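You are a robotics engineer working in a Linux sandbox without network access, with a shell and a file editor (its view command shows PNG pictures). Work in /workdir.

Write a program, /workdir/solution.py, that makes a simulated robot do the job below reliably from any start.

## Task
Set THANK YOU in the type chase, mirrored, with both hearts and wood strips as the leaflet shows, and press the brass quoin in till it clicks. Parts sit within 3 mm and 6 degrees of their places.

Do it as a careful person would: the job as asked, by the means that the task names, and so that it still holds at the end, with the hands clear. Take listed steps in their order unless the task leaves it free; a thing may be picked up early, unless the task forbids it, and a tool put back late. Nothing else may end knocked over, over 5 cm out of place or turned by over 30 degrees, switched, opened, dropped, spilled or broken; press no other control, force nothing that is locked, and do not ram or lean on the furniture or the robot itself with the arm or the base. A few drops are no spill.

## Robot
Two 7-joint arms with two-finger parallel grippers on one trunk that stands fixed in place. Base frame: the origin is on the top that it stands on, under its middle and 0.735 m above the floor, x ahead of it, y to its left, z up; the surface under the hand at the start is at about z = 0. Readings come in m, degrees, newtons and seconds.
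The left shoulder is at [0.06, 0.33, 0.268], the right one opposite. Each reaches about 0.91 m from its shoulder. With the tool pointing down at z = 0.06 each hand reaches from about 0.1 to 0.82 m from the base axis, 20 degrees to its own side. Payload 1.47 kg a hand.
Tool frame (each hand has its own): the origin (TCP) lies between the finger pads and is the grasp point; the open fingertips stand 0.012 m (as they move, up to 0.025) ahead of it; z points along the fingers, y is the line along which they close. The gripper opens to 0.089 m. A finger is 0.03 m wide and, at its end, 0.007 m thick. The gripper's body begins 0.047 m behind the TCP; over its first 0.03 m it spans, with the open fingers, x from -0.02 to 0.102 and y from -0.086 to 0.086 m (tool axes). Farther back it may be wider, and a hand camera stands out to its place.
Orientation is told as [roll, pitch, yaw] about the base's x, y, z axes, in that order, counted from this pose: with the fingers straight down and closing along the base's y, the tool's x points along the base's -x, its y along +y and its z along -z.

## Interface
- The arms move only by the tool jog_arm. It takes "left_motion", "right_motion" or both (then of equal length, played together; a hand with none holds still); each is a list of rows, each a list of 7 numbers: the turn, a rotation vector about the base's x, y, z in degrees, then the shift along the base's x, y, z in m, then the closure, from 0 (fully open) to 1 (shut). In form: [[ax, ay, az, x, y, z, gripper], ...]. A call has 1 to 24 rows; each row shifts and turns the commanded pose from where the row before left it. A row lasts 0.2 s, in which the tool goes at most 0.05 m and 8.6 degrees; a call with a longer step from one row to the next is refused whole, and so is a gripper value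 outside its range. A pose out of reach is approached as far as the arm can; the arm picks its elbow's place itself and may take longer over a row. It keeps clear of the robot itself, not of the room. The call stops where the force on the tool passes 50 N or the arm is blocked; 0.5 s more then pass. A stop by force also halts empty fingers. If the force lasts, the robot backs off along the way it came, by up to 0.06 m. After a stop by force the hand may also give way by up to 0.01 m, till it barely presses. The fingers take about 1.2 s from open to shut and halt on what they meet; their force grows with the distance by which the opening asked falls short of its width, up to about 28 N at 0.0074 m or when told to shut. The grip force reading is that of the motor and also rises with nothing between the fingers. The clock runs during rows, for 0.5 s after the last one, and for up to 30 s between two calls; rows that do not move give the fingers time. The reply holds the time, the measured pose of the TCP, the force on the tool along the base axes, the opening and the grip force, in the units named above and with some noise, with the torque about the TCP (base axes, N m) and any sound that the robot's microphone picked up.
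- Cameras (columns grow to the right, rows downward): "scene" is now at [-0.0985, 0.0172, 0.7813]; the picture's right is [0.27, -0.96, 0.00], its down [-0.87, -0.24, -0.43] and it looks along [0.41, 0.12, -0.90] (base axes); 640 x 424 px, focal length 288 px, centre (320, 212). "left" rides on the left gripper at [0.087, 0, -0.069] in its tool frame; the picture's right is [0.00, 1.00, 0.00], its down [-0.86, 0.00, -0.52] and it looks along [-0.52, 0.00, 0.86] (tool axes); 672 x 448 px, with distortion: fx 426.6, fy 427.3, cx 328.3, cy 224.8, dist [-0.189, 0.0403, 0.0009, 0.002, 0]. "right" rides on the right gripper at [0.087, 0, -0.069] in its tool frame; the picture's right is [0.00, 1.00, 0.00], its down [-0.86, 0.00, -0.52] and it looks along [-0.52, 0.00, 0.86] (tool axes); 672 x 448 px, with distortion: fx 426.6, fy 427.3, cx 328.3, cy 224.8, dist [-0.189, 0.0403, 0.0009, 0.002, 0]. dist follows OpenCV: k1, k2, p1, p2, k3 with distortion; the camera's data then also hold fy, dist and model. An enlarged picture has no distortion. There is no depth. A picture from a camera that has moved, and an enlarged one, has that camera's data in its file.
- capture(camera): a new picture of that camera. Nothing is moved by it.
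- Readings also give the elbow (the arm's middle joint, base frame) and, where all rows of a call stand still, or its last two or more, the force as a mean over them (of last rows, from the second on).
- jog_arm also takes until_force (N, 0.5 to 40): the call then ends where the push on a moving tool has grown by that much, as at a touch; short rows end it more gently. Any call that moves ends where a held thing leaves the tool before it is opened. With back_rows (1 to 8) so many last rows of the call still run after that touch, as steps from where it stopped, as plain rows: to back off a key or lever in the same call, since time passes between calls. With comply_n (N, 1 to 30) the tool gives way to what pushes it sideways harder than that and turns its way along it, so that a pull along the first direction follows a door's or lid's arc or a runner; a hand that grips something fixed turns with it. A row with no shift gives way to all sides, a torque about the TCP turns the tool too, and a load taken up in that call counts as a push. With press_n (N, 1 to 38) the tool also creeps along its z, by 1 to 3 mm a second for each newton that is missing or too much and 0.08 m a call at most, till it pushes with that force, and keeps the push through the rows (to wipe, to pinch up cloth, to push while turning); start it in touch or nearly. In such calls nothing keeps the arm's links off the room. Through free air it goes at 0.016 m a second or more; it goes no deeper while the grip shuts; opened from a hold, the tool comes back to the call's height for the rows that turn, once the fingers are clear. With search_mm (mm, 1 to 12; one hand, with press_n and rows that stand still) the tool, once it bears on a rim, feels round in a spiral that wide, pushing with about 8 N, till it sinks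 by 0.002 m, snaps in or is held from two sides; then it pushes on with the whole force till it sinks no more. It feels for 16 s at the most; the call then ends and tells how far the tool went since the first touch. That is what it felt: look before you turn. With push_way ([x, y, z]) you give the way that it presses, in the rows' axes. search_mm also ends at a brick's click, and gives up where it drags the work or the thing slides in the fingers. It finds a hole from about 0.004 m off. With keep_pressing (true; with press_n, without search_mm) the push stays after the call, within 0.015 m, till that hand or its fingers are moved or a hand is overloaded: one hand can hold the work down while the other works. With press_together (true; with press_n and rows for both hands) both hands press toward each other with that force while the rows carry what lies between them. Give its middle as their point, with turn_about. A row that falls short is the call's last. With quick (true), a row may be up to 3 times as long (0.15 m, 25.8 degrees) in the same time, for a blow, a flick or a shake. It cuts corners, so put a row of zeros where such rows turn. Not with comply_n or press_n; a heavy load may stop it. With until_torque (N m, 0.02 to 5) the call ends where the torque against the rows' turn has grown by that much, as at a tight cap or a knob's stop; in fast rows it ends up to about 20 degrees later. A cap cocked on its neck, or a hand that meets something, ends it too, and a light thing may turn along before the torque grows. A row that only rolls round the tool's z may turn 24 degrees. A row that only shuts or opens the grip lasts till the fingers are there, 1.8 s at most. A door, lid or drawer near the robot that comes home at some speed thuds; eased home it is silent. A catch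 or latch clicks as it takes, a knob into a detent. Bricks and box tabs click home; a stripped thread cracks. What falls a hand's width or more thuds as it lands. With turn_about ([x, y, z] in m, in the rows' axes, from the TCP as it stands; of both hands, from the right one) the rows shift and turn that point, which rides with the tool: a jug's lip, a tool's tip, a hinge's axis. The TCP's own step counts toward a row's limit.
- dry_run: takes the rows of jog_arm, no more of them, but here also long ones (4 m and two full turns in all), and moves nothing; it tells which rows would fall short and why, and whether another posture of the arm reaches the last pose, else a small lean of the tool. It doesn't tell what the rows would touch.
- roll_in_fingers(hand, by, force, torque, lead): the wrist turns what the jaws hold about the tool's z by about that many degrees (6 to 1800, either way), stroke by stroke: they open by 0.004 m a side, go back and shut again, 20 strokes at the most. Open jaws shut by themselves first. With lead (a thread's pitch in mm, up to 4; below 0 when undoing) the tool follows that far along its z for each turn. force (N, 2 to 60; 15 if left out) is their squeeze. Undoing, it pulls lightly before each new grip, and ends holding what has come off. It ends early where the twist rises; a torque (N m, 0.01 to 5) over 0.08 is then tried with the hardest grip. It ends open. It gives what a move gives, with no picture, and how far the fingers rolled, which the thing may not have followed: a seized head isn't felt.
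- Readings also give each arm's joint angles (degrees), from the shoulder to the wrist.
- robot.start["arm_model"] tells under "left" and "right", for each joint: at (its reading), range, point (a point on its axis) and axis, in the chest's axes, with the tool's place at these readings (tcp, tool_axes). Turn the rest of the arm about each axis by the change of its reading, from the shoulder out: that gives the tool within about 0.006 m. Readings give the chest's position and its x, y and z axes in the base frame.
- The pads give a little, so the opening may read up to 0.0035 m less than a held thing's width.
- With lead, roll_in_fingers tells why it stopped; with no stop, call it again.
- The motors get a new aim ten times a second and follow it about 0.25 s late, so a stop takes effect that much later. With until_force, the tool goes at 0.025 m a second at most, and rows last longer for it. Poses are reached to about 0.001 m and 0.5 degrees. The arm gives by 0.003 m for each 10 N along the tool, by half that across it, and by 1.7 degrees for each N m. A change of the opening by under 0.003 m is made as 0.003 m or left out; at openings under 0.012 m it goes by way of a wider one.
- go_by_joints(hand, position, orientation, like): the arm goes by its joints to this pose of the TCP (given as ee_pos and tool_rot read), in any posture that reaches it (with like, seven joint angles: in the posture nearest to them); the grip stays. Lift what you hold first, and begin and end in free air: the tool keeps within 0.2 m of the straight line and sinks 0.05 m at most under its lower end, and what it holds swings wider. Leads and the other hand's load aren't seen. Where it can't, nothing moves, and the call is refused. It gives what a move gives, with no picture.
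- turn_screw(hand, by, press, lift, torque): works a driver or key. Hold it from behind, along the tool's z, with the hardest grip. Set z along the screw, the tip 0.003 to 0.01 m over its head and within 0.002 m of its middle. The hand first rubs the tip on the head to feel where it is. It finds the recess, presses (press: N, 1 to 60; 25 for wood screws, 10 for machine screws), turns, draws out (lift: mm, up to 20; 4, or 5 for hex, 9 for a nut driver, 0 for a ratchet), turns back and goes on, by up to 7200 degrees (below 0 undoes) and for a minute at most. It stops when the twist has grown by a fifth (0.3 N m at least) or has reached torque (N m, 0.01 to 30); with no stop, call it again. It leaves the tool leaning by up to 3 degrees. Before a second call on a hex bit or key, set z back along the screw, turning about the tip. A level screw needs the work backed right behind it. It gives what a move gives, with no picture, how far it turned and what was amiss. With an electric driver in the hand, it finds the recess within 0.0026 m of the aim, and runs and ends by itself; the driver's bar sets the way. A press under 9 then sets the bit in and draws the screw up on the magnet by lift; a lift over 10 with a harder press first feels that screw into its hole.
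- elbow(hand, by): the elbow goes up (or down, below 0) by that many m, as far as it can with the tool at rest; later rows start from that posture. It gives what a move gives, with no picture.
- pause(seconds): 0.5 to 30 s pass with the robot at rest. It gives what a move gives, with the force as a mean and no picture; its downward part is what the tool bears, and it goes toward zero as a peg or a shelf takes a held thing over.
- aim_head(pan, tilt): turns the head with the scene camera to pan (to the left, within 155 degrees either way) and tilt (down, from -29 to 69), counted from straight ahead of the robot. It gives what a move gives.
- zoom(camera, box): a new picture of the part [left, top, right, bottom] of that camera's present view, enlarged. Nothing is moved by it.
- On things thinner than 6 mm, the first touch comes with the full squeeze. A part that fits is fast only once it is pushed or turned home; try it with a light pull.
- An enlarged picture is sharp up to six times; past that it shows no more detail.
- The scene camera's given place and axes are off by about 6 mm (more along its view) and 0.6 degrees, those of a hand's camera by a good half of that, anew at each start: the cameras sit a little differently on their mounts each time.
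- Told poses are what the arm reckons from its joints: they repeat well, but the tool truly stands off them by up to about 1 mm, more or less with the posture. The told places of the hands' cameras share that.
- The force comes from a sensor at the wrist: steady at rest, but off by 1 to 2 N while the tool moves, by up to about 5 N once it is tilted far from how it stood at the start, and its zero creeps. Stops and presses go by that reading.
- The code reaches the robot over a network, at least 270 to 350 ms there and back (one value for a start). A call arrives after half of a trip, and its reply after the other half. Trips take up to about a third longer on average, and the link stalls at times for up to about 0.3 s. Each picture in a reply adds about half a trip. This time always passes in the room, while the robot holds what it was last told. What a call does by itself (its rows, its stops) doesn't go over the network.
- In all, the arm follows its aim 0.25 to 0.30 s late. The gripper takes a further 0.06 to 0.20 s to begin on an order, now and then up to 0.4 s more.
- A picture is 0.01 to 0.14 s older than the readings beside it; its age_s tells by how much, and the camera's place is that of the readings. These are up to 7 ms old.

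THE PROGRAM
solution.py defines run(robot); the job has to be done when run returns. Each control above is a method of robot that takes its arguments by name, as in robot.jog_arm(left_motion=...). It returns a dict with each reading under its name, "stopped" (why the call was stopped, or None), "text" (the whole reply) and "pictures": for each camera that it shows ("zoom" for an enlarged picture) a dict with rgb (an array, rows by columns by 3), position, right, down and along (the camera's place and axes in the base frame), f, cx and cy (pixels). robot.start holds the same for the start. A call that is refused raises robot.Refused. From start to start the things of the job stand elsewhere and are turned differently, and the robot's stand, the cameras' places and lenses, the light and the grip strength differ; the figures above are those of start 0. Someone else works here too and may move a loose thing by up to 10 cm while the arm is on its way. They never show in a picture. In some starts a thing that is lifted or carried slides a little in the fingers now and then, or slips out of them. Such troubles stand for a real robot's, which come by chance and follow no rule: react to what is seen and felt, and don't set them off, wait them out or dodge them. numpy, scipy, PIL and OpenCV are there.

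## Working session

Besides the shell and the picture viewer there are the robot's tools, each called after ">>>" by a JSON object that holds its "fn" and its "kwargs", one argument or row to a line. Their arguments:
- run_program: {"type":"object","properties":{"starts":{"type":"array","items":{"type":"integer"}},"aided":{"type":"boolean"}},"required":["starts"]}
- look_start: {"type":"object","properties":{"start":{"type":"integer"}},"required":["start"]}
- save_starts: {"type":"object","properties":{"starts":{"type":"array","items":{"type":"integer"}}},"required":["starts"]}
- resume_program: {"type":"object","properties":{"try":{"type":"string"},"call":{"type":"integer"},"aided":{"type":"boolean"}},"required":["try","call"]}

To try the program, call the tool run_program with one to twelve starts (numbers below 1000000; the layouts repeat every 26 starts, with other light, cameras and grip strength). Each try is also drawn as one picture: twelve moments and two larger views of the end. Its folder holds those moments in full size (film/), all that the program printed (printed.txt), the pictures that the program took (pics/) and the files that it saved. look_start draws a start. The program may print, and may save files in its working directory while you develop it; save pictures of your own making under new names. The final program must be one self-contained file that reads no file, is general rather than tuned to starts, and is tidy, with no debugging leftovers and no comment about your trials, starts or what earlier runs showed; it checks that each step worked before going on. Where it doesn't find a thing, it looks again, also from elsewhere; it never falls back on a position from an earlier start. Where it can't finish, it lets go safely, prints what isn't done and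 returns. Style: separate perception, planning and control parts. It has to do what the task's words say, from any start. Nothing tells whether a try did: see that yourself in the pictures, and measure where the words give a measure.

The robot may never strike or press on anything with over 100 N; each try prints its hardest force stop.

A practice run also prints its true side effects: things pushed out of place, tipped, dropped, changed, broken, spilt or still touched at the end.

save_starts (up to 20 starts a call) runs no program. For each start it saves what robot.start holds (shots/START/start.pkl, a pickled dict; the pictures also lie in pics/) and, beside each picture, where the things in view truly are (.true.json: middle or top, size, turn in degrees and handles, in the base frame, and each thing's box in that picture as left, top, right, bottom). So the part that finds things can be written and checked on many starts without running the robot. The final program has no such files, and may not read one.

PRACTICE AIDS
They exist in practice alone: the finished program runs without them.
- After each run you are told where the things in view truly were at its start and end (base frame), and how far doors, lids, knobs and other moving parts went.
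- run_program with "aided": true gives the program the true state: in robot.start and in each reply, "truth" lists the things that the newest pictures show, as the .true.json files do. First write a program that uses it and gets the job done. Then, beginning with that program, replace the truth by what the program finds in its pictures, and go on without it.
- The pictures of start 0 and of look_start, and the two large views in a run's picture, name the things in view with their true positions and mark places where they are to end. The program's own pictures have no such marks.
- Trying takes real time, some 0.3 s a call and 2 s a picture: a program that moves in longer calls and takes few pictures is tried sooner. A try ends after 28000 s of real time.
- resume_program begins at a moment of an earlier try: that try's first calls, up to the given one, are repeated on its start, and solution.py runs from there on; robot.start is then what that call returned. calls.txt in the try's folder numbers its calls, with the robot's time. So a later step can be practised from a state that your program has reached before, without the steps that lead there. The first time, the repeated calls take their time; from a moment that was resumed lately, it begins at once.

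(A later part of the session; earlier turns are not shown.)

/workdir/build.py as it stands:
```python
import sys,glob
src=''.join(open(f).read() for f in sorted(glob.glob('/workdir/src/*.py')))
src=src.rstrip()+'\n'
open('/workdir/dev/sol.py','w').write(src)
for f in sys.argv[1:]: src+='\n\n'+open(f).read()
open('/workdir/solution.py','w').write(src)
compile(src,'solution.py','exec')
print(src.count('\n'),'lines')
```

```bash
cd /workdir && cat src/32_grips.py src/33_plan.py
```

```text
# =============================================================================
# Planning: grips
# =============================================================================

FINGER_HALF_WIDTH = 16 * MM
FINGER_THICKNESS = 7 * MM
FINGER_PLAY = 4 * MM            # between an open finger and the part
MOST_LEAN = 50 * DEG
MOST_CAMERA_LEAN = 30 * DEG     # toward the side where the camera stands out
MOST_TILT = 41 * DEG            # from which a part that is let go still drops onto its foot


def lean_of(tool):
    return tilt_of(tool @ TOOL_DOWN)


def excess_lean(tool):
    return max(lean_of(tool) - (MOST_CAMERA_LEAN if tool[2, 0] < -0.3 else MOST_LEAN), 0)


def finger_ends(opening):
    """Points on the ends of both fingers, in the tool frame."""
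    across = np.linspace(-FINGER_HALF_WIDTH, FINGER_HALF_WIDTH, 9)
    points = np.vstack([block_of(across, (0, FINGER_THICKNESS), (0, -8 * MM, -16 * MM, -26 * MM)),
                        block_of(across[2:-2], [2 * FINGER_THICKNESS], (-7 * MM, -18 * MM))])
    points += [0, opening / 2, fingertip(opening)]
    return np.vstack([points, points * [1, -1, 1]])


def hand_gap(tool, opening, things):
    """The smallest gap between a hand and the things or the table, also on its way down."""
    palm, fingers = palm_spheres(opening), finger_ends(opening)
    points = apply(tool, np.vstack([palm[:, :3], fingers]))
    radii = np.r_[palm[:, 3] + 4 * MM, np.zeros(len(fingers))]
    near = [thing for thing in things if apart(thing.pose, tool) < 0.25]
    points = points + way_up(tool) * np.array([0, 8 * MM, 16 * MM])[:, None, None]
    return (np.min([points[..., 2] + MM] + [thing.distances(points) for thing in near], axis=0) - radii).min()


def way_up(tool):
    """The steepest direction in which open fingers pass along a part's faces."""
    return unit([0, 0, 1] - tool[2, 1] * tool[:3, 1])


@dataclass(eq=False)
class Grip:
    tool: np.ndarray    # the tool's pose in the part
    width: float
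    cost: float = 0.0

    @classmethod
    def at(cls, shape, tips, cost=0.0):
        """The grip with the fingertips' middle at a pose in the part, whose z points back along the fingers."""
        width = abs(tips[:3, 1]) @ shape.size
        return cls(tips @ pose_of((0, 0, fingertip(width))) @ TOOL_DOWN, width, cost)

    @property
    def opening(self):
        return self.width + 2 * FINGER_PLAY

    def as_felt(self, shape, opening):
        """The grip that agrees with the opening: a strip on its edge looks much like one that lies flat."""
        other_width = shape.size[1:].sum() - self.width
        if shape is not STRIP or abs(opening - self.width) < abs(opening - other_width) + 0.5 * MM:
            return self
        middle = pose_of((0, 0, shape.size[2] / 2))
        return Grip(middle @ pose_of(roll=np.pi / 2) @ inverse(middle) @ self.tool, other_width)

    def load(self, shape):
        """The held part as spheres in the tool frame. They are undersized, as it needs less room than the hand."""
        x, y, z = shape.size
        points = block_of(np.linspace(-x / 2, x / 2, 2 + int(x / 0.025)), both(y / 2), (0, z))
        return np.c_[apply(inverse(self.tool), points), np.full(len(points), -10 * MM)]

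    def pad_area(self, shape):
        """How much of a pad bears on the part."""
        pad = block_of(np.arange(-14, 15, 2) * MM, [0], fingertip(self.width) - np.arange(1, 25, 2) * MM)
        return (Thing(shape, np.eye(4)).distances(apply(self.tool, pad)) < 0).sum() * (2 * MM) ** 2

    def landing(self, shape, rest):
        """How to let a part go over the origin so that it comes to rest; the hand may have to leave it tilted."""
        tool = rest @ self.tool
        part = Thing(shape, nudge(np.r_[0, 0, 0, unit(np.cross(tool[:3, 2], [0, 0, -1])) * excess_lean(tool)]) @ rest)
        fingers = apply(part.pose @ self.tool, finger_ends(self.opening))
        return shifted(part.pose, *-part.centre[:2], -min(part.bottom, fingers[:, 2].min() - 2 * MM))


def setting_grips(shape):
    """Shallow grips that leave the fingers above the chase's walls and clear of the block set before."""
    if shape.glyph:
        tips = (shape.size[0] / 2 - FINGER_HALF_WIDTH - 2 * MM, 0, shape.size[2] - 7 * MM)
    else:
        tips = (0, 0, shape.size[2] - 5.5 * MM)
    quarters = range(4) if shape is QUOIN else (0, 2)
    return [Grip.at(shape, pose_of(tips, quarter * np.pi / 2), 0.3 * (quarter % 2)) for quarter in quarters]


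def moving_grips(part):
    """Grips from all sides on a part as it lies, the plainest first; they serve to bring it to a better place."""
    shape, grips = part.shape, []
    closings = [pose_of(yaw=quarter * np.pi / 2) for quarter in range(4)] + SIDE_RESTS[2:]
    sides = (0, 1, -1, 1.5, -1.5, 2, -2) if shape is STRIP else (0, 1, -1)
    for closing, pitch, side, shallow in itertools.product(closings, np.arange(24) * 15 * DEG, sides, (0, 1, 2)):
        across = shape.size * (abs(closing[:3, 1]) < 0.5)
        offset = side * 0.2 * across * (np.arange(3) == across.argmax())
        tips = shifted(closing @ pose_of(pitch=pitch), *offset + [0, 0, shape.size[2] / 2])
        tool = part.pose @ tips @ TOOL_DOWN
        if across.sum() < shape.size.sum() - 0.05 or excess_lean(tool) > 2 * DEG:
            continue
        deepest = apply(part.pose @ Grip.at(shape, tips).tool, finger_ends(shape.size.sum() - across.sum()))[:, 2].min()
        surface = (shape.size / 2 / (abs(tips[:3, 2]) + 1e-9)).min()
        back = max(surface - 10 * MM, (part.bottom + 4 * MM - deepest) / -tool[2, 2]) + shallow * 3 * MM
        grip = Grip.at(shape, tips @ pose_of((0, 0, back)), lean_of(tool) + 0.4 * abs(side) + 0.3 * shallow ** 2)
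        if grip.pad_area(shape) > 45 * MM ** 2:
            grips.append(grip)
    return sorted(grips, key=lambda grip: grip.cost)


def best_rest(part, grip):
    """The pose in which a grip can leave a part: upright, or on a side if it lies face down. None if there is none."""
    rests, most_tilt = (SIDE_RESTS, 20 * DEG) if tilt_of(part.pose) > 120 * DEG else (RESTS[:1], MOST_TILT)
    rest = min(rests, key=lambda rest: excess_lean(rest @ grip.tool))
    return rest if excess_lean(rest @ grip.tool) < most_tilt else None


# =============================================================================
# Planning: transfers
# =============================================================================

ENTRY_GAP = 4 * MM              # a block is lowered this far from its neighbours, then slid up to them
WIDE_STRIP_GAP = 19 * MM        # room for a finger between a strip and the line before it
STRIP_GAP = 10.5 * MM           # room for a fingertip only, where the lugs leave no more
STRIP_LEAN = 15 * DEG
CARRYING_CEILING = 0.09


def entry_poses(slot):
    """Where in the chase a part may be lowered to, the best first."""
    if slot.shape is STRIP and slot.pose[1, 3] > 0:
        return [shifted(slot.pose, y=-WIDE_STRIP_GAP)]
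    if slot.shape is STRIP:
        apart_from_line, edge = shifted(slot.pose, y=-STRIP_GAP), pose_of((0, -STRIP.size[1] / 2, 0))
        return [apart_from_line @ edge @ pose_of(roll=STRIP_LEAN) @ inverse(edge), shifted(apart_from_line, z=6.5 * MM)]
    return [slot.pose if slot.shape is QUOIN else shifted(slot.pose, -ENTRY_GAP, -ENTRY_GAP)]


def pushing_poses(shape):
    """Openings and poses of the fingertips, in a part, for pushing it home; the best first.

    A strip is pushed with the back of one finger, the quoin is pressed with the ends of both.
    """
    if shape is QUOIN:
        return [(0.0, pose_of((0, 0, QUOIN.size[2]), yaw)) for yaw in (0, np.pi / 2)]
    return [(opening, pose_of((0, -STRIP.size[1] / 2, height), roll=-lean) @ pose_of((0, -FINGER_THICKNESS - opening / 2, 0)))
            for opening, height, lean in ((38 * MM, 6.5 * MM, 0), (0.0, 7.5 * MM, 20 * DEG))]


@dataclass(eq=False)
class Goal:
    """Where one hand lets go of a part."""
    hand: str
    grip: Grip
    posture: np.ndarray     # over the place
    pose: np.ndarray        # the part's; in the chase if there is a slot
    slot: Thing
    cost: float


@dataclass(eq=False)
class Transfer:
    """How a part is taken, and where it is brought."""
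    part: Thing
    turned: bool            # whether it is taken as if it lay the other way round
    posture: np.ndarray     # over the part
    goal: Goal
    cost: float


@dataclass(eq=False)
class Touch:
    """How one hand pushes a part home; the poses are the tool's, in the chase."""
    hand: str
    posture: np.ndarray
    opening: float
    start: np.ndarray
    end: np.ndarray
    cost: float


class Planner:
    """Chooses hands, grips and postures in the world as it is known."""

    def __init__(self, world):
        self.world = world
        self.letdowns = []      # hands and tool poses that did not work

    @property
    def floor(self):
        return max([ABOVE_PARTS] + [part.top + 5 * MM for part in self.world.loose])

    def hovering(self, pose, bottom):
        """A pose raised so that whatever reaches down to that height passes over everything."""
        return shifted(pose, z=self.floor + 10 * MM - bottom)

    def space(self, hand, opening, load=()):
        return Space(hand, self.world.stands, opening, load, floor=self.floor)

    def distrust(self, hand, tool):
        return 3 * sum(hand == other and apart(tool, pose) < 0.012 and abs(tool - pose).max() < 0.15
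                       for other, pose in self.letdowns)

    def reach(self, hand, part, grip, near=None):
        """The posture over a part for a grip, and its cost."""
        tool = part.pose @ grip.tool
        posture, cost = self.space(hand, grip.opening).reach(self.hovering(tool, part.bottom), [tool], near)
        return posture, cost + self.distrust(hand, tool)

    def reach_among(self, neighbours, hand, part, grip, near=None):
        tool = part.pose @ grip.tool
        gap = hand_gap(tool, grip.opening, neighbours) if excess_lean(tool) < 2 * DEG else 0
        if gap < MM:
            return None, np.inf
        posture, cost = self.reach(hand, part, grip, near)
        return posture, cost + 100 * max(5 * MM - gap, 0)

    def carrying_route(self, shape, goal, start):
        """A route with a part in the hand, close to the table where that is possible."""
        space = self.space(goal.hand, goal.grip.opening, goal.grip.load(shape))
        return space.route(start, goal.posture, CARRYING_CEILING) or space.route(start, goal.posture)

    def first_feasible(self, transfers):
        transfers = sorted((t for t in transfers if t.cost < np.inf), key=lambda t: t.cost)[:4]
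        return next((t for t in transfers if self.carrying_route(t.part.shape, t.goal, t.posture)), None)

    def slot_goals(self, slot, busy_hand):
        for hand, grip in itertools.product(HANDS, setting_grips(slot.shape)):
            for rank, entry in enumerate(entry_poses(slot)):
                posture, cost = self.reach(hand, self.world.in_chase(Thing(slot.shape, entry)), grip)
                if posture is not None:
                    yield Goal(hand, grip, posture, entry, slot, cost + grip.cost + 0.5 * rank + 0.1 * (hand != busy_hand))

    def direct_transfers(self, part, goals, neighbours):
        for goal, (turned, pose) in itertools.product(goals, enumerate(part.likenesses())):
            posture, cost = self.reach_among(neighbours, goal.hand, Thing(part.shape, pose), goal.grip, goal.posture)
            yield Transfer(part, bool(turned), posture, goal, cost + goal.cost)

    def spots(self, shape, neighbours):
        """Poses on bare table between the job's things, the handiest first."""
        poses = np.array([pose_of((*place, 0), yaw) for place in self.world.work_area(0.025)
                          for yaw in np.arange(6) * np.pi / 3])
        x, y = shape.size[:2] / 2
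        outline = block_of(np.linspace(-x, x, 3 + int(x / 0.01)), (-y, 0, y), [6 * MM])
        points = outline @ poses[:, :3, :3].swapaxes(1, 2) + poses[:, None, :3, 3]
        room = np.min([thing.distances(points).min(1) for thing in neighbours + self.world.stands], axis=0)
        room[self.world.over_chase(poses[:, :3, 3])] = 0
        reaches = np.array([np.linalg.norm(poses[:, :2, 3] - SHOULDER[hand][:2], axis=1) for hand in HANDS])
        from_post = np.linalg.norm(poses[:, :2, 3], axis=1)
        costs = ((0.3 - reaches.min(0)).clip(0) + (reaches.max(0) - 0.65).clip(0) + (0.2 - from_post).clip(0)
                 - room.clip(max=0.04))
        return [poses[k] for k in np.argsort(costs, kind="stable") if room[k] > 0.02][:300:5]

    def table_goal(self, neighbours, hand, shape, grip, rest, spot, near):
        pose = spot @ grip.landing(shape, rest)
        posture, cost = self.reach_among(neighbours, hand, Thing(shape, pose), grip, near)
        return Goal(hand, grip, posture, pose, None, cost + excess_lean(rest @ grip.tool))

    def best_picks(self, part, neighbours):
        """The few best ways to take a part for putting it elsewhere: cost, hand, grip, rest and posture."""
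        picks = []
        for grip, hand in itertools.product(moving_grips(part), HANDS):
            if len(picks) == 4 and grip.cost > picks[-1][0]:
                break
            rest = best_rest(part, grip)
            posture, cost = (None, 0) if rest is None else self.reach_among(neighbours, hand, part, grip)
            if posture is not None:
                picks.append((cost + grip.cost + 2 * excess_lean(rest @ grip.tool), hand, grip, rest, posture))
                picks = sorted(picks, key=lambda pick: pick[0])[:4]
        return picks

    def staged_transfer(self, part, goals):
        """A transfer to a spot from which the part can go on to its slot."""
        neighbours, transfers = self.world.around(part), []
        picks = self.best_picks(part, neighbours)
        for spot in self.spots(part.shape, neighbours) if picks else ():
            onward = min((t.cost for t in self.direct_transfers(Thing(part.shape, spot), goals, neighbours)), default=0)
            for cost, hand, grip, rest, posture in picks if onward < np.inf else ():
                goal = self.table_goal(neighbours, hand, part.shape, grip, rest, spot, posture)
                if goal.posture is not None:
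                    transfers.append(Transfer(part, False, posture, goal, 1 + cost + goal.cost + onward))
            if len(transfers) > 12:
                break
        return self.first_feasible(transfers)

    def transfer(self, slot, busy_hand):
        """The best way to bring one of the fitting loose parts to a slot, or nearer to it."""
        goals = list(self.slot_goals(slot, busy_hand))
        parts = [part for part in self.world.loose if part.shape is slot.shape and goals]
        parts = [part for part in parts if self.world.over_chase(part.centre)] or parts
        options = [self.first_feasible(t for part in parts
                                       for t in self.direct_transfers(part, goals, self.world.around(part)))]
        if not options[0] or options[0].cost > 2:
            options += [self.staged_transfer(part, goals) for part in parts]
        return min(filter(None, options), key=lambda t: t.cost, default=None)

    def aside(self, part, hand, grip, posture):
        """A goal on the table, close by, for a part that is in the hand."""
        neighbours, tool = self.world.around(part), tool_pose(hand, posture)
        rests = [rest for rest in RESTS if excess_lean(rest @ grip.tool) < MOST_TILT]
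        for rest in sorted(rests, key=lambda rest: (rest is not RESTS[0], lean_of(rest @ grip.tool))):
            goals = [self.table_goal(neighbours, hand, part.shape, grip, rest, spot, posture)
                     for spot in self.spots(part.shape, neighbours)]
            for goal in sorted(goals, key=lambda goal: goal.cost + 3 * apart(goal.pose, tool))[:4]:
                if goal.posture is not None and self.carrying_route(part.shape, goal, posture):
                    return goal
        return None

    def viewpoints(self, place, busy_hand, posture):
        """Hands and postures for looking down at a place from different sides, the handiest first."""
        options = []
        for yaw in np.arange(6) * np.pi / 3:
            tools = [pose_of((*place[:2], height), yaw) @ pose_of((-short, 0, 0)) @ TOOL_DOWN
                     for height, short in ((0.12, 0), (0.13, 0.05), (0.22, 0.09))]
            found = []
            for hand, (rank, tool) in itertools.product(HANDS, enumerate(tools)):
                there, cost = self.space(hand, FULL_OPENING).reach(tool, [])
                if there is not None:
                    effort = abs(there - posture) @ LEVERS if hand == busy_hand else 2
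                    found.append((cost + 0.5 * rank + effort + self.distrust(hand, tool), hand, there))
            options += sorted(found, key=lambda option: option[0])[:1]
        return [option[1:] for option in sorted(options, key=lambda option: option[0])]

    def touch(self, slot, busy_hand):
        """The best way to push the part in a slot home."""
        offset = misplacement(slot, self.world.seated[slot])[0]
        back = offset + (0, 0, 8 * MM) if slot.shape is QUOIN else (0, offset[1] - FINGER_PLAY, 0)
        touches = []
        for hand, yaw, (rank, (opening, tips)) in itertools.product(HANDS, (0, np.pi), enumerate(pushing_poses(slot.shape))):
            end = slot.pose @ tips @ pose_of((0, 0, fingertip(opening)), yaw) @ TOOL_DOWN
            start = shifted(end, *back)
            low = [self.world.chase.pose @ pose for pose in (start, end)]
            posture, cost = self.space(hand, opening).reach(self.hovering(low[0], (slot.pose @ tips)[2, 3] - 10 * MM), low)
            cost += self.distrust(hand, low[0]) + 0.4 * rank + 0.3 * (hand != busy_hand)
            touches.append(Touch(hand, posture, opening, start, end, cost))
        return min((t for t in touches if t.posture is not None), key=lambda t: t.cost, default=None)
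```

```bash
cd /workdir && cat src/22_fallen.py src/30_kin.py src/31_paths.py; python3 build.py; awk 'length>120 {print FILENAME": "FNR": "length}' src/*.py
```

```text
# =============================================================================
# Perception: finding a part that has fallen
# =============================================================================

ANY_WAY = np.array([3 * MM, 3 * MM, 3 * MM, 6 * DEG, 6 * DEG, 6 * DEG])
SIDE_RESTS = [pose_of(**{axis: angle}) for axis in ("pitch", "roll") for angle in both(np.pi / 2)]
RESTS = [np.eye(4), *SIDE_RESTS, pose_of(roll=np.pi)]


def tones(rgb):
    """How well colours suit wood or brass, ink, and the table or the chase."""
    logs = np.log(rgb + 0.03)
    red, warmth, brightness = logs[..., 0] - logs[..., 1], logs[..., 0] - logs[..., 2], rgb[..., 1]
    crimson, green = ramp(red, 0.6, 0.8), ramp(-red, 0.04, 0.15)
    warm = ramp(warmth, 0.15, 0.3) * (1 - crimson) * ramp(brightness, 0.06, 0.14)
    ink = np.maximum(ramp(brightness, 0.6, 0.35) * (1 - green), crimson)
    cool = np.maximum(ramp(brightness, 0.15, 0.4), green) * (1 - crimson)
    return np.stack([warm, (1 - warm) * ink, (1 - warm) * cool], -1)


class Clues:
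    """What a view shows around a place that the known things do not explain, mapped onto the table."""

    CELL, HALF = 1.25 * MM, 150

    def __init__(self, view, centre, things, blockers):
        self.eye, self.origin = view.eye, centre[:2] - self.HALF * self.CELL
        ticks = np.arange(2 * self.HALF + 1) * self.CELL
        self.ground = np.stack([*np.meshgrid(self.origin[0] + ticks, self.origin[1] + ticks), np.zeros((len(ticks),) * 2)], -1)
        pixels, rays = view.project(self.ground), self.ground - view.eye
        seen = np.maximum(tones(sample(cv2.GaussianBlur(view.rgb, (0, 0), 1), pixels)), sample(view.glare, pixels)[..., None])
        self.depth, self.heights, expected = np.ones(rays.shape[:2]), np.zeros(rays.shape[:2]), np.full(rays.shape[:2], 2)
        for thing in things:
            lengths = ray_lengths(view.eye, rays, thing)
            nearer = lengths < self.depth
            self.depth[nearer] = lengths[nearer]
            met = apply(inverse(thing.pose), view.eye + lengths[nearer, None] * rays[nearer])
            expected[nearer] = thing.shape.inked(met) if thing.shape in PARTS else 2
            self.heights = np.maximum(self.heights, 1 - ray_lengths(self.ground + [0, 0, 1], np.array([0, 0, -1.0]), thing))
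            if thing.shape is CHASE:
                inside = (abs(apply(inverse(thing.pose), self.ground)[..., :2]) < CHASE.size[:2] / 2).all(-1)
                self.heights = np.maximum(self.heights, inside * CHASE_FLOOR)
        self.heights = cv2.erode(self.heights, np.ones((5, 5)))
        shown = view.shows(pixels) & ~hidden(self.ground, view.eye, blockers)
        self.gains = (seen[..., :2] - np.take_along_axis(seen, expected[..., None], -1)) * shown[..., None]

    def cells(self, places):
        column, row = np.moveaxis(((places - self.origin) / self.CELL).round().clip(0, 2 * self.HALF).astype(int), -1, 0)
        return row, column

    def likely_places(self, shape):
        """The middles of the largest unexplained patches."""
        side = int(np.sqrt(shape.size[0] * shape.size[1]) / self.CELL)
        density = cv2.blur(self.gains.max(-1).astype(np.float32), (side, side))
        density *= np.exp(-(np.linalg.norm(self.ground - self.ground[self.HALF, self.HALF], axis=-1) / 0.15) ** 2)
        places = []
        while len(places) < 2 and density.max() > 0.04:
            spot = self.ground[np.unravel_index(density.argmax(), density.shape)]
            places.append((spot + (self.eye - spot) * 0.02 / self.eye[2])[:2])
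            density[np.linalg.norm(self.ground - spot, axis=-1) < shape.size.max()] = 0
        return places

    def rate(self, shape, turns, places, spacing):
        """Lay a shape down in many ways; return the poses and how much of the picture each explains, low ones favoured."""
        middles, normals = shape.skin(spacing)
        poses = np.tile(np.eye(4), (len(places), 1, 1))
        poses[:, :3, :3] = turns
        poses[:, :3, 3] = np.c_[places, np.zeros(len(places))] - turns[:, :, 2] * shape.size[2] / 2
        points = middles @ turns.swapaxes(1, 2) + poses[:, None, :3, 3]
        rise = (self.heights[self.cells(points[..., :2])] - points[..., 2]).max(1)
        poses[:, 2, 3] += rise
        rays = points + rise[:, None, None] * [0, 0, 1] - self.eye
        share = (-rays[..., 2] / self.eye[2]).clip(0.1)
        row, column = self.cells(self.eye[:2] + rays[..., :2] / share[..., None])
        areas = -((normals @ turns.swapaxes(1, 2)) * rays).sum(-1) / self.eye[2] / share ** 3
        areas *= (areas > 0) & (share < self.depth[row, column] + 0.01)
        gains = (areas * self.gains[row, column, shape.inked(middles).astype(int)]).sum(1)
        return poses, gains * (1 - (points[..., 2].mean(1) + rise) / 0.2)

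    def best_pose(self, shape, rest, may_tilt, place, random):
        """The pose near a place that explains most with that face down, and how much it explains."""
        count = 500 if may_tilt else 250
        turns = Rotation.from_rotvec(random.uniform(0, 2 * np.pi, (count, 1)) * [0, 0, 1]).as_matrix() @ rest[:3, :3]
        places = np.tile(place, (count, 1))
        for reach in (1, 0.6, 0.4, 0.25, 0.15, 0.08):
            steps = random.normal(size=(count, 5)) * reach * (np.arange(count) >= 20)[:, None]
            swings = steps[:, :3] * 20 * DEG * [may_tilt, may_tilt, 1] * min(0.06 / shape.size.max(), 1) ** 0.5
            flips = Rotation.from_rotvec((random.random((count, 1)) < 0.15) * [0, 0, np.pi]).as_matrix()
            turns = Rotation.from_rotvec(swings).as_matrix() @ turns @ flips
            places = places + steps[:, 3:] * 0.2 * shape.size.max()
            poses, gains = self.rate(shape, turns, places, 3 * MM if reach < 0.5 and shape is not STRIP else 5 * MM)
            best = np.resize(np.argsort(-gains)[:20], count)
            turns, places = turns[best], places[best]
        return poses[best[0]], gains[best[0]]


def find_fallen(view, part, things, blockers):
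    """A part near where it was lost, whichever way it lies on the table or on the things. None if it is not seen."""
    shape, clues, random = part.shape, Clues(view, part.centre, things, blockers), np.random.default_rng(0)
    rests = [RESTS[0], RESTS[3]] if shape is STRIP else RESTS
    best, best_merit = None, 0.15 * shape.size[0] * shape.size[1]
    for place, rest, may_tilt in itertools.product(clues.likely_places(shape), rests, (False, True)):
        pose, gain = clues.best_pose(shape, rest, may_tilt, place, random)
        found = locate(view, Thing(shape, pose), ANY_WAY, [*things, *blockers])
        merit = gain * found.support * (0.8 if may_tilt or rest is not RESTS[0] else 1)
        if found.support > FAIR_SUPPORT and merit > best_merit:
            best, best_merit = found, merit
    return best


# =============================================================================
# Planning: kinematics and clearances
# =============================================================================

SHOULDER = {"left": np.array([0.06, 0.33, 0.268]), "right": np.array([0.06, -0.33, 0.268])}
MIRROR = {"left": np.array([-1, 1, -1, 1, -1, 1, -1.0]), "right": np.ones(7)}
JOINT_LOW = np.radians([-175, -116, -175, -3, -175, -95, -175])
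JOINT_HIGH = np.radians([175, 118, 175, 181, 175, 178, 175])
LINK_OFFSETS = np.array([[0, 0, 0], [0, 0, 0], [0, 0, 0], [0.0525, 0, 0.293],
                         [-0.0775, 0, 0.3425], [0, 0, 0], [-0.076, 0, 0.247]])
FLANGE_TO_TOOL = np.array([-1, -1, 1.0])
TOOL_DOWN = np.diag([-1.0, 1, -1, 1])

# Capsules (link, from, to, radius) of the right arm.
# Link -1 is its fixed column, with the room around it that the robot itself keeps free.
LINK_CAPSULES = [
    (-1, (0.01, 0, -0.16), (0.01, 0, -0.07), 0.052),
    (-1, (-0.015, 0, -0.205), (0.015, 0, -0.205), 0.07),
    (-1, (0, 0, -0.29), (0, 0, -0.29), 0.068),
    (-1, (-0.075, 0, -0.24), (-0.06, 0, -0.24), 0.022),
    (0, (0, -0.015, 0), (0, 0.02, 0), 0.05),
    (1, (0, 0.08, 0), (0, 0.08, 0.13), 0.046),
    (1, (0, 0.04, 0.135), (0, 0, 0.135), 0.046),
    (1, (0, 0, 0.17), (0, 0, 0.2), 0.044),
    (2, (0.015, 0.005, 0.23), (0.0525, 0.02, 0.293), 0.046),
    (3, (0, -0.02, 0), (0, -0.08, 0), 0.045),
    (3, (-0.025, -0.075, 0.025), (-0.0775, -0.055, 0.075), 0.042),
    (3, (-0.0775, -0.02, 0.09), (-0.0775, 0, 0.18), 0.04),
    (4, (0, -0.015, -0.13), (0, -0.05, -0.07), 0.035),
    (4, (0, -0.05, -0.035), (0, -0.05, 0), 0.035),
    (5, (0, -0.015, 0), (0, 0.02, 0), 0.037),
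    (5, (-0.04, 0.005, 0.005), (-0.04, 0.005, 0.03), 0.04),
    (5, (-0.076, 0, 0), (-0.076, 0, 0.08), 0.04),
]
HEAD_POST_CAPSULES = [
    ((0, 0, 0), (0, 0, 0.025), 0.052),
    ((0.045, 0, 0.1), (-0.1, 0, 0.1), 0.028),
    ((-0.012, 0, 0.12), (-0.13, 0, 0.7), 0.022),
    ((-0.14, 0, 0.76), (-0.13, 0, 0.8), 0.07),
]


def capsule_spheres(start, end, radius):
    count = int(np.ceil(np.linalg.norm(np.subtract(end, start)) / (0.8 * radius))) + 1
    return np.c_[np.linspace(start, end, count), np.full(count, radius)]


LINK_SPHERES = np.vstack([capsule_spheres(*c[1:]) for c in LINK_CAPSULES])
LINK_OF_SPHERE = np.concatenate([[c[0]] * len(capsule_spheres(*c[1:])) for c in LINK_CAPSULES])
HEAD_POST = np.vstack([capsule_spheres(*c) for c in HEAD_POST_CAPSULES])


def palm_spheres(opening):
    """Spheres around the gripper's body and its camera, in the tool frame."""
    knuckle = (0.041 + 0.42 * opening, -0.049 - 0.4 * max(opening - 0.045, 0))
    spheres = [(0.094, 0, -0.083, 0.023), (0.06, 0, -0.11, 0.012),
               (-0.045, 0, -0.097, 0.022), (-0.045, 0, -0.113, 0.022)]
    for side in (1, -1):
        spheres += [(0, side * 0.02, z, 0.036) for z in (-0.085, -0.11, -0.135)]
        spheres += [(x, side * 0.035, -0.065, 0.018) for x in (-0.011, 0.011)]
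        spheres += [(0, side * knuckle[0], knuckle[1], 0.012), (0, side * 0.04, -0.18, 0.014),
                    (0, side * (opening / 2 + 0.009), fingertip(opening) - 0.046, 0.015)]
    return np.array(spheres)


def hand_spheres(opening):
    fingers = block_of(both(0.008), both(opening / 2 + 0.005), fingertip(opening) - np.array([0.008, 0.026]))
    return np.vstack([palm_spheres(opening), np.c_[fingers, np.full(len(fingers), 0.009)]])


def turns(angles, axis):
    """Rotation matrices about y (axis 1) or z (axis 2) for an array of angles."""
    c, s = np.cos(angles), np.sin(angles)
    one, nil = np.ones_like(c), np.zeros_like(c)
    entries = [c, -s, nil, s, c, nil, nil, nil, one] if axis == 2 else [c, nil, s, nil, one, nil, -s, nil, c]
    return np.stack(entries, -1).reshape(np.shape(angles) + (3, 3))


def link_frames(hand, postures):
    """Origins and axes of the column, the six links and the tool for N postures."""
    axes = [np.broadcast_to(np.eye(3), (len(postures), 3, 3))]
    origins = [np.broadcast_to(SHOULDER[hand], (len(postures), 3))]
    for joint in range(7):
        origins.append(origins[-1] + axes[-1] @ LINK_OFFSETS[joint])
        axes.append(axes[-1] @ turns(postures[:, joint], 1 if joint % 2 else 2))
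    axes[-1] = axes[-1] * FLANGE_TO_TOOL
    return np.stack(origins, 1), np.stack(axes, 1)


def tool_pose(hand, posture):
    origins, axes = link_frames(hand, posture[None])
    pose = np.eye(4)
    pose[:3, :3], pose[:3, 3] = axes[0, -1], origins[0, -1]
    return pose


def within_limits(postures):
    return ((postures > JOINT_LOW + 4 * DEG) & (postures < JOINT_HIGH - 4 * DEG)).all(-1)


def all_postures(hand, pose):
    """Postures that reach a tool pose, one family for each angle of the last joint."""
    outward = pose[:2, 3] - SHOULDER[hand][:2]
    upright = np.arctan2(outward[1], outward[0]) - yaw_of(pose)
    q7 = (upright + np.radians(np.arange(0, 360, 3)) + np.pi) % (2 * np.pi) - np.pi
    wrist_axes = (pose[:3, :3] * FLANGE_TO_TOOL) @ turns(-q7, 2)
    wrist = pose[:3, 3] - wrist_axes @ LINK_OFFSETS[6] - SHOULDER[hand]
    upper, fore = LINK_OFFSETS[3], LINK_OFFSETS[4]
    cosine = ((wrist ** 2).sum(1) - upper @ upper - fore @ fore) / (
        2 * np.linalg.norm(upper) * np.linalg.norm(fore))
    q4 = np.arccos(cosine.clip(-1, 1)) + np.arctan2(upper[0], upper[2]) - np.arctan2(fore[0], fore[2])
    in_fore = np.einsum("nji,j->ni", turns(q4, 1), upper) + fore
    in_wrist = np.einsum("nji,nj->ni", wrist_axes, wrist)
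    radius = np.hypot(in_wrist[:, 0], in_wrist[:, 2]) + 1e-9
    solvable = (abs(cosine) < 1) & (abs(in_fore[:, 2]) < radius)
    found = []
    for wrist_way, shoulder_way in itertools.product((1, -1), repeat=2):
        q6 = (np.arctan2(-in_wrist[:, 0], in_wrist[:, 2])
              + wrist_way * np.arccos((in_fore[:, 2] / radius).clip(-1, 1)))
        bent = np.einsum("nij,nj->ni", turns(q6, 1), in_wrist)
        q5 = np.arctan2(in_fore[:, 1], in_fore[:, 0]) - np.arctan2(bent[:, 1], bent[:, 0])
        m = shoulder_way * wrist_axes @ turns(-q6, 1) @ turns(-q5, 2) @ turns(-q4, 1)
        q = np.stack([np.arctan2(m[:, 1, 2], m[:, 0, 2]),
                      shoulder_way * np.arccos((shoulder_way * m[:, 2, 2]).clip(-1, 1)),
                      np.arctan2(m[:, 2, 1], -m[:, 2, 0]), q4, q5, q6, q7], 1)
        q = (q + np.pi) % (2 * np.pi) - np.pi
        q[:, 3] = q4
        found.append(q[solvable & within_limits(q)])
    return np.concatenate(found)


def upright_posture(hand, bearing, reach, height, last_joint):
    """The posture with the tool straight down and the elbow in the plane of the arm."""
    upper, fore, tool = LINK_OFFSETS[3], LINK_OFFSETS[4], LINK_OFFSETS[6]
    out, up = reach + tool[0], height + tool[2] - SHOULDER[hand][2]
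    a, b = np.linalg.norm(upper), np.linalg.norm(fore)
    c = min(np.hypot(out, up), a + b - 0.01)
    upper_bend, fore_bend = np.arctan2(upper[0], upper[2]), np.arctan2(fore[0], fore[2])
    q4 = np.arccos((c * c - a * a - b * b) / (2 * a * b)) + upper_bend - fore_bend
    q2 = np.arctan2(out, up) - np.arccos((a * a + c * c - b * b) / (2 * a * c)) - upper_bend
    return np.array([bearing, q2, 0, q4, 0, np.pi - q2 - q4, last_joint])


def arm_spheres(hand, postures, in_tool):
    """Centres (N x M x 3), radii and link numbers of an arm's spheres; the hand is link 6."""
    local = np.vstack([LINK_SPHERES * [1, MIRROR[hand][0], 1, 1], in_tool])
    links = np.r_[LINK_OF_SPHERE, np.full(len(in_tool), 6)]
    origins, axes = link_frames(hand, postures)
    centres = origins[:, links + 1] + np.einsum("nmij,mj->nmi", axes[:, links + 1], local[:, :3])
    return centres, local[:, 3], links


def sphere_gaps(centres, radii, other_centres, other_radii):
    """The smallest gap between two sets of spheres, for each posture."""
    squared = ((centres ** 2).sum(-1)[..., None] + (other_centres ** 2).sum(-1)[..., None, :]
               - 2 * centres @ np.swapaxes(other_centres, -1, -2))
    return (np.sqrt(squared.clip(0)) - radii[:, None] - other_radii).min((-1, -2))


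# =============================================================================
# Planning: postures and routes
# =============================================================================

FULL_OPENING = 0.0889
ABOVE_PARTS = 0.036     # a hand that keeps above this passes over the type in the chase
ABOVE_LEAFLETS = 0.29
LEAST_GAP = 5 * MM
USUAL_GAP = 15 * MM
STAND_DOUBT = 7 * MM    # how far a leaflet may be from where it was seen
LEVERS = np.array([0.55, 0.55, 0.35, 0.5, 0.28, 0.28, 0.11])
PARKED = {hand: upright_posture(hand, -MIRROR[hand][0] * 165 * DEG, 0.36, 0.35, 0) for hand in HANDS}


class Space:
    """The room that an arm has among the leaflets, the head's post, the other arm and its own links."""

    def __init__(self, hand, stands, opening, load=(), other_posture=None, floor=ABOVE_PARTS):
        self.hand, self.stands, self.floor = hand, stands, floor
        self.in_tool = np.vstack([hand_spheres(opening), np.reshape(load, (-1, 4))])
        other_posture = PARKED[OTHER[hand]] if other_posture is None else other_posture
        centres, radii, _ = arm_spheres(OTHER[hand], other_posture[None], hand_spheres(FULL_OPENING))
        self.fixed = np.vstack([HEAD_POST, np.c_[centres[0], radii]])

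    def measure(self, postures):
        """For each posture, its smallest gap and the height of its lowest point."""
        centres, radii, links = arm_spheres(self.hand, postures, self.in_tool)
        outer = links >= 2
        gaps = [sphere_gaps(centres[:, outer], radii[outer], self.fixed[:, :3], self.fixed[:, 3])]
        gaps += [(stand.distances(centres[:, outer]) - radii[outer]).min(1) - STAND_DOUBT for stand in self.stands]
        heights = centres[..., 2] - radii.clip(0)
        gaps.append(heights[:, outer & (links < 6)].min(1) - self.floor)
        for link in range(3, 7):
            own, inner = links == link, links <= link - 3
            gaps.append(sphere_gaps(centres[:, own], radii[own], centres[:, inner], radii[inner]))
        return np.min(gaps, axis=0), heights[:, outer].min(1)

    def reach(self, hover, poses, near=None):
        """The best posture for a hover pose from which the tool can go on to nearby poses, and its cost."""
        postures = all_postures(self.hand, hover)
        costs = (0.4 * abs(postures[:, 2]) + abs(postures[:, 4])
                 + 4 * (abs(postures[:, 6]) - 150 * DEG).clip(0) + 2 * (20 * DEG - abs(postures[:, 3])).clip(0))
        if near is not None:
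            costs += abs(postures - near)[:, 2:6].sum(1)
        others = [all_postures(self.hand, pose) for pose in poses]
        if not all(map(len, [postures, *others])):
            return None, np.inf
        best = None, np.inf
        for batch in np.array_split(np.argsort(costs), 1 + len(costs) // 12):
            if costs[batch[0]] > best[1]:
                break
            gaps = self.measure(postures[batch])[0]
            for options in others:
                changes = cdist(postures[batch] * LEVERS, options * LEVERS)
                gaps = np.minimum(gaps, self.measure(options[changes.argmin(1)])[0])
                gaps[changes.min(1) > 0.2] = 0
            total = np.where(gaps > LEAST_GAP, costs[batch] + 40 * (0.03 - gaps).clip(0), np.inf)
            if total.min() < best[1]:
                best = postures[batch[total.argmin()]], total.min()
        return best

    def waypoints(self, start, goal, ceiling, random):
        """Postures through which a route might lead."""
        height = (tool_pose(self.hand, goal)[2, 3] + 5 * MM, max(ceiling, self.floor + 0.1))
        ranges = np.array([(-170 * DEG, 170 * DEG), (0.2, 0.7), height, (-165 * DEG, 165 * DEG)])
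        places = random.uniform(*ranges.T, (300, 4))
        places[:150, 2] = height[0]
        upright = [upright_posture(self.hand, *place) for place in places]
        between = start + random.uniform(-0.3, 1.3, (400, 1)).clip(0, 1) * (goal - start)
        scattered = between + random.normal(size=(400, 7)) * random.uniform(0.01, 0.16, (400, 1)) / LEVERS
        postures = np.vstack([upright, scattered])
        return postures[within_limits(postures)]

    def route(self, start, goal, ceiling=0.45):
        """Postures from start to goal with free straight moves between them, or None."""
        ends = np.array([start, goal])
        end_gaps, end_heights = self.measure(ends)
        ceiling = max(ceiling, end_heights.max() + 0.02)

        def free(postures):
            """Close to a tight end, a posture may be as tight as that."""
            gaps, heights = self.measure(postures)
            growth = 0.1 * (cdist(postures * LEVERS, ends * LEVERS) - 0.05).clip(0) - MM
            return ((gaps > (end_gaps + growth).min(1).clip(max=USUAL_GAP)) & (heights < ceiling)
                    & (heights > (end_heights + growth).min(1).clip(max=self.floor)))

        def joined(a, b):
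            postures = np.linspace(a, b, int(abs(b - a) @ LEVERS / 0.015) + 3)
            return free(postures[1::6]).all() and free(postures).all()

        if joined(start, goal):
            return [goal]
        nodes, random = np.array([start, goal]), np.random.default_rng(0)
        for _ in range(3):
            postures = self.waypoints(start, goal, ceiling, random)
            nodes = np.vstack([nodes, postures[free(postures)]])
            path = cheapest_path(nodes, joined)
            if path:
                return shortened(path, joined)
        return None


def cheapest_path(nodes, joined):
    """A path from the first node to the second; moves are only checked once a path would use them."""
    costs = cdist(nodes * LEVERS, nodes * LEVERS) ** 2
    costs[costs > np.sort(costs, axis=1)[:, min(25, len(nodes) - 1), None]] = 0
    checked = set()
    for _ in range(80):
        previous = dijkstra(costs, directed=False, indices=1, return_predecessors=True)[1]
        if previous[0] < 0:
            break
        path = [0]
        while path[-1] != 1:
            path.append(previous[path[-1]])
        moves = set(itertools.pairwise(path))
        blocked = [(a, b) for a, b in moves - checked if not joined(nodes[a], nodes[b])]
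        if not blocked:
            return list(nodes[path])
        checked |= moves
        for a, b in blocked:
            costs[a, b] = costs[b, a] = 0
    return None


def shortened(path, joined):
    """The path without its start and without the postures that it can skip."""
    here, kept = 0, []
    while here < len(path) - 1:
        here = next(k for k in range(len(path) - 1, here, -1) if k == here + 1 or joined(path[here], path[k]))
        kept.append(path[here])
    return kept


2264 lines
src/21_find.py: 57: 124
src/21_find.py: 64: 124
src/21_find.py: 158: 123
src/21_find.py: 232: 122
src/22_fallen.py: 29: 127
src/22_fallen.py: 31: 126
src/22_fallen.py: 32: 122
src/22_fallen.py: 39: 124
src/22_fallen.py: 48: 121
src/22_fallen.py: 64: 123
src/23_world.py: 61: 124
src/23_world.py: 116: 123
src/23_world.py: 118: 122
src/23_world.py: 154: 128
src/33_plan.py: 29: 126
src/33_plan.py: 115: 123
src/33_plan.py: 212: 125
src/33_plan.py: 216: 123
src/40_arm.py: 91: 131
src/40_arm.py: 132: 131
src/42_job.py: 160: 121
src/42_job.py: 185: 121
```

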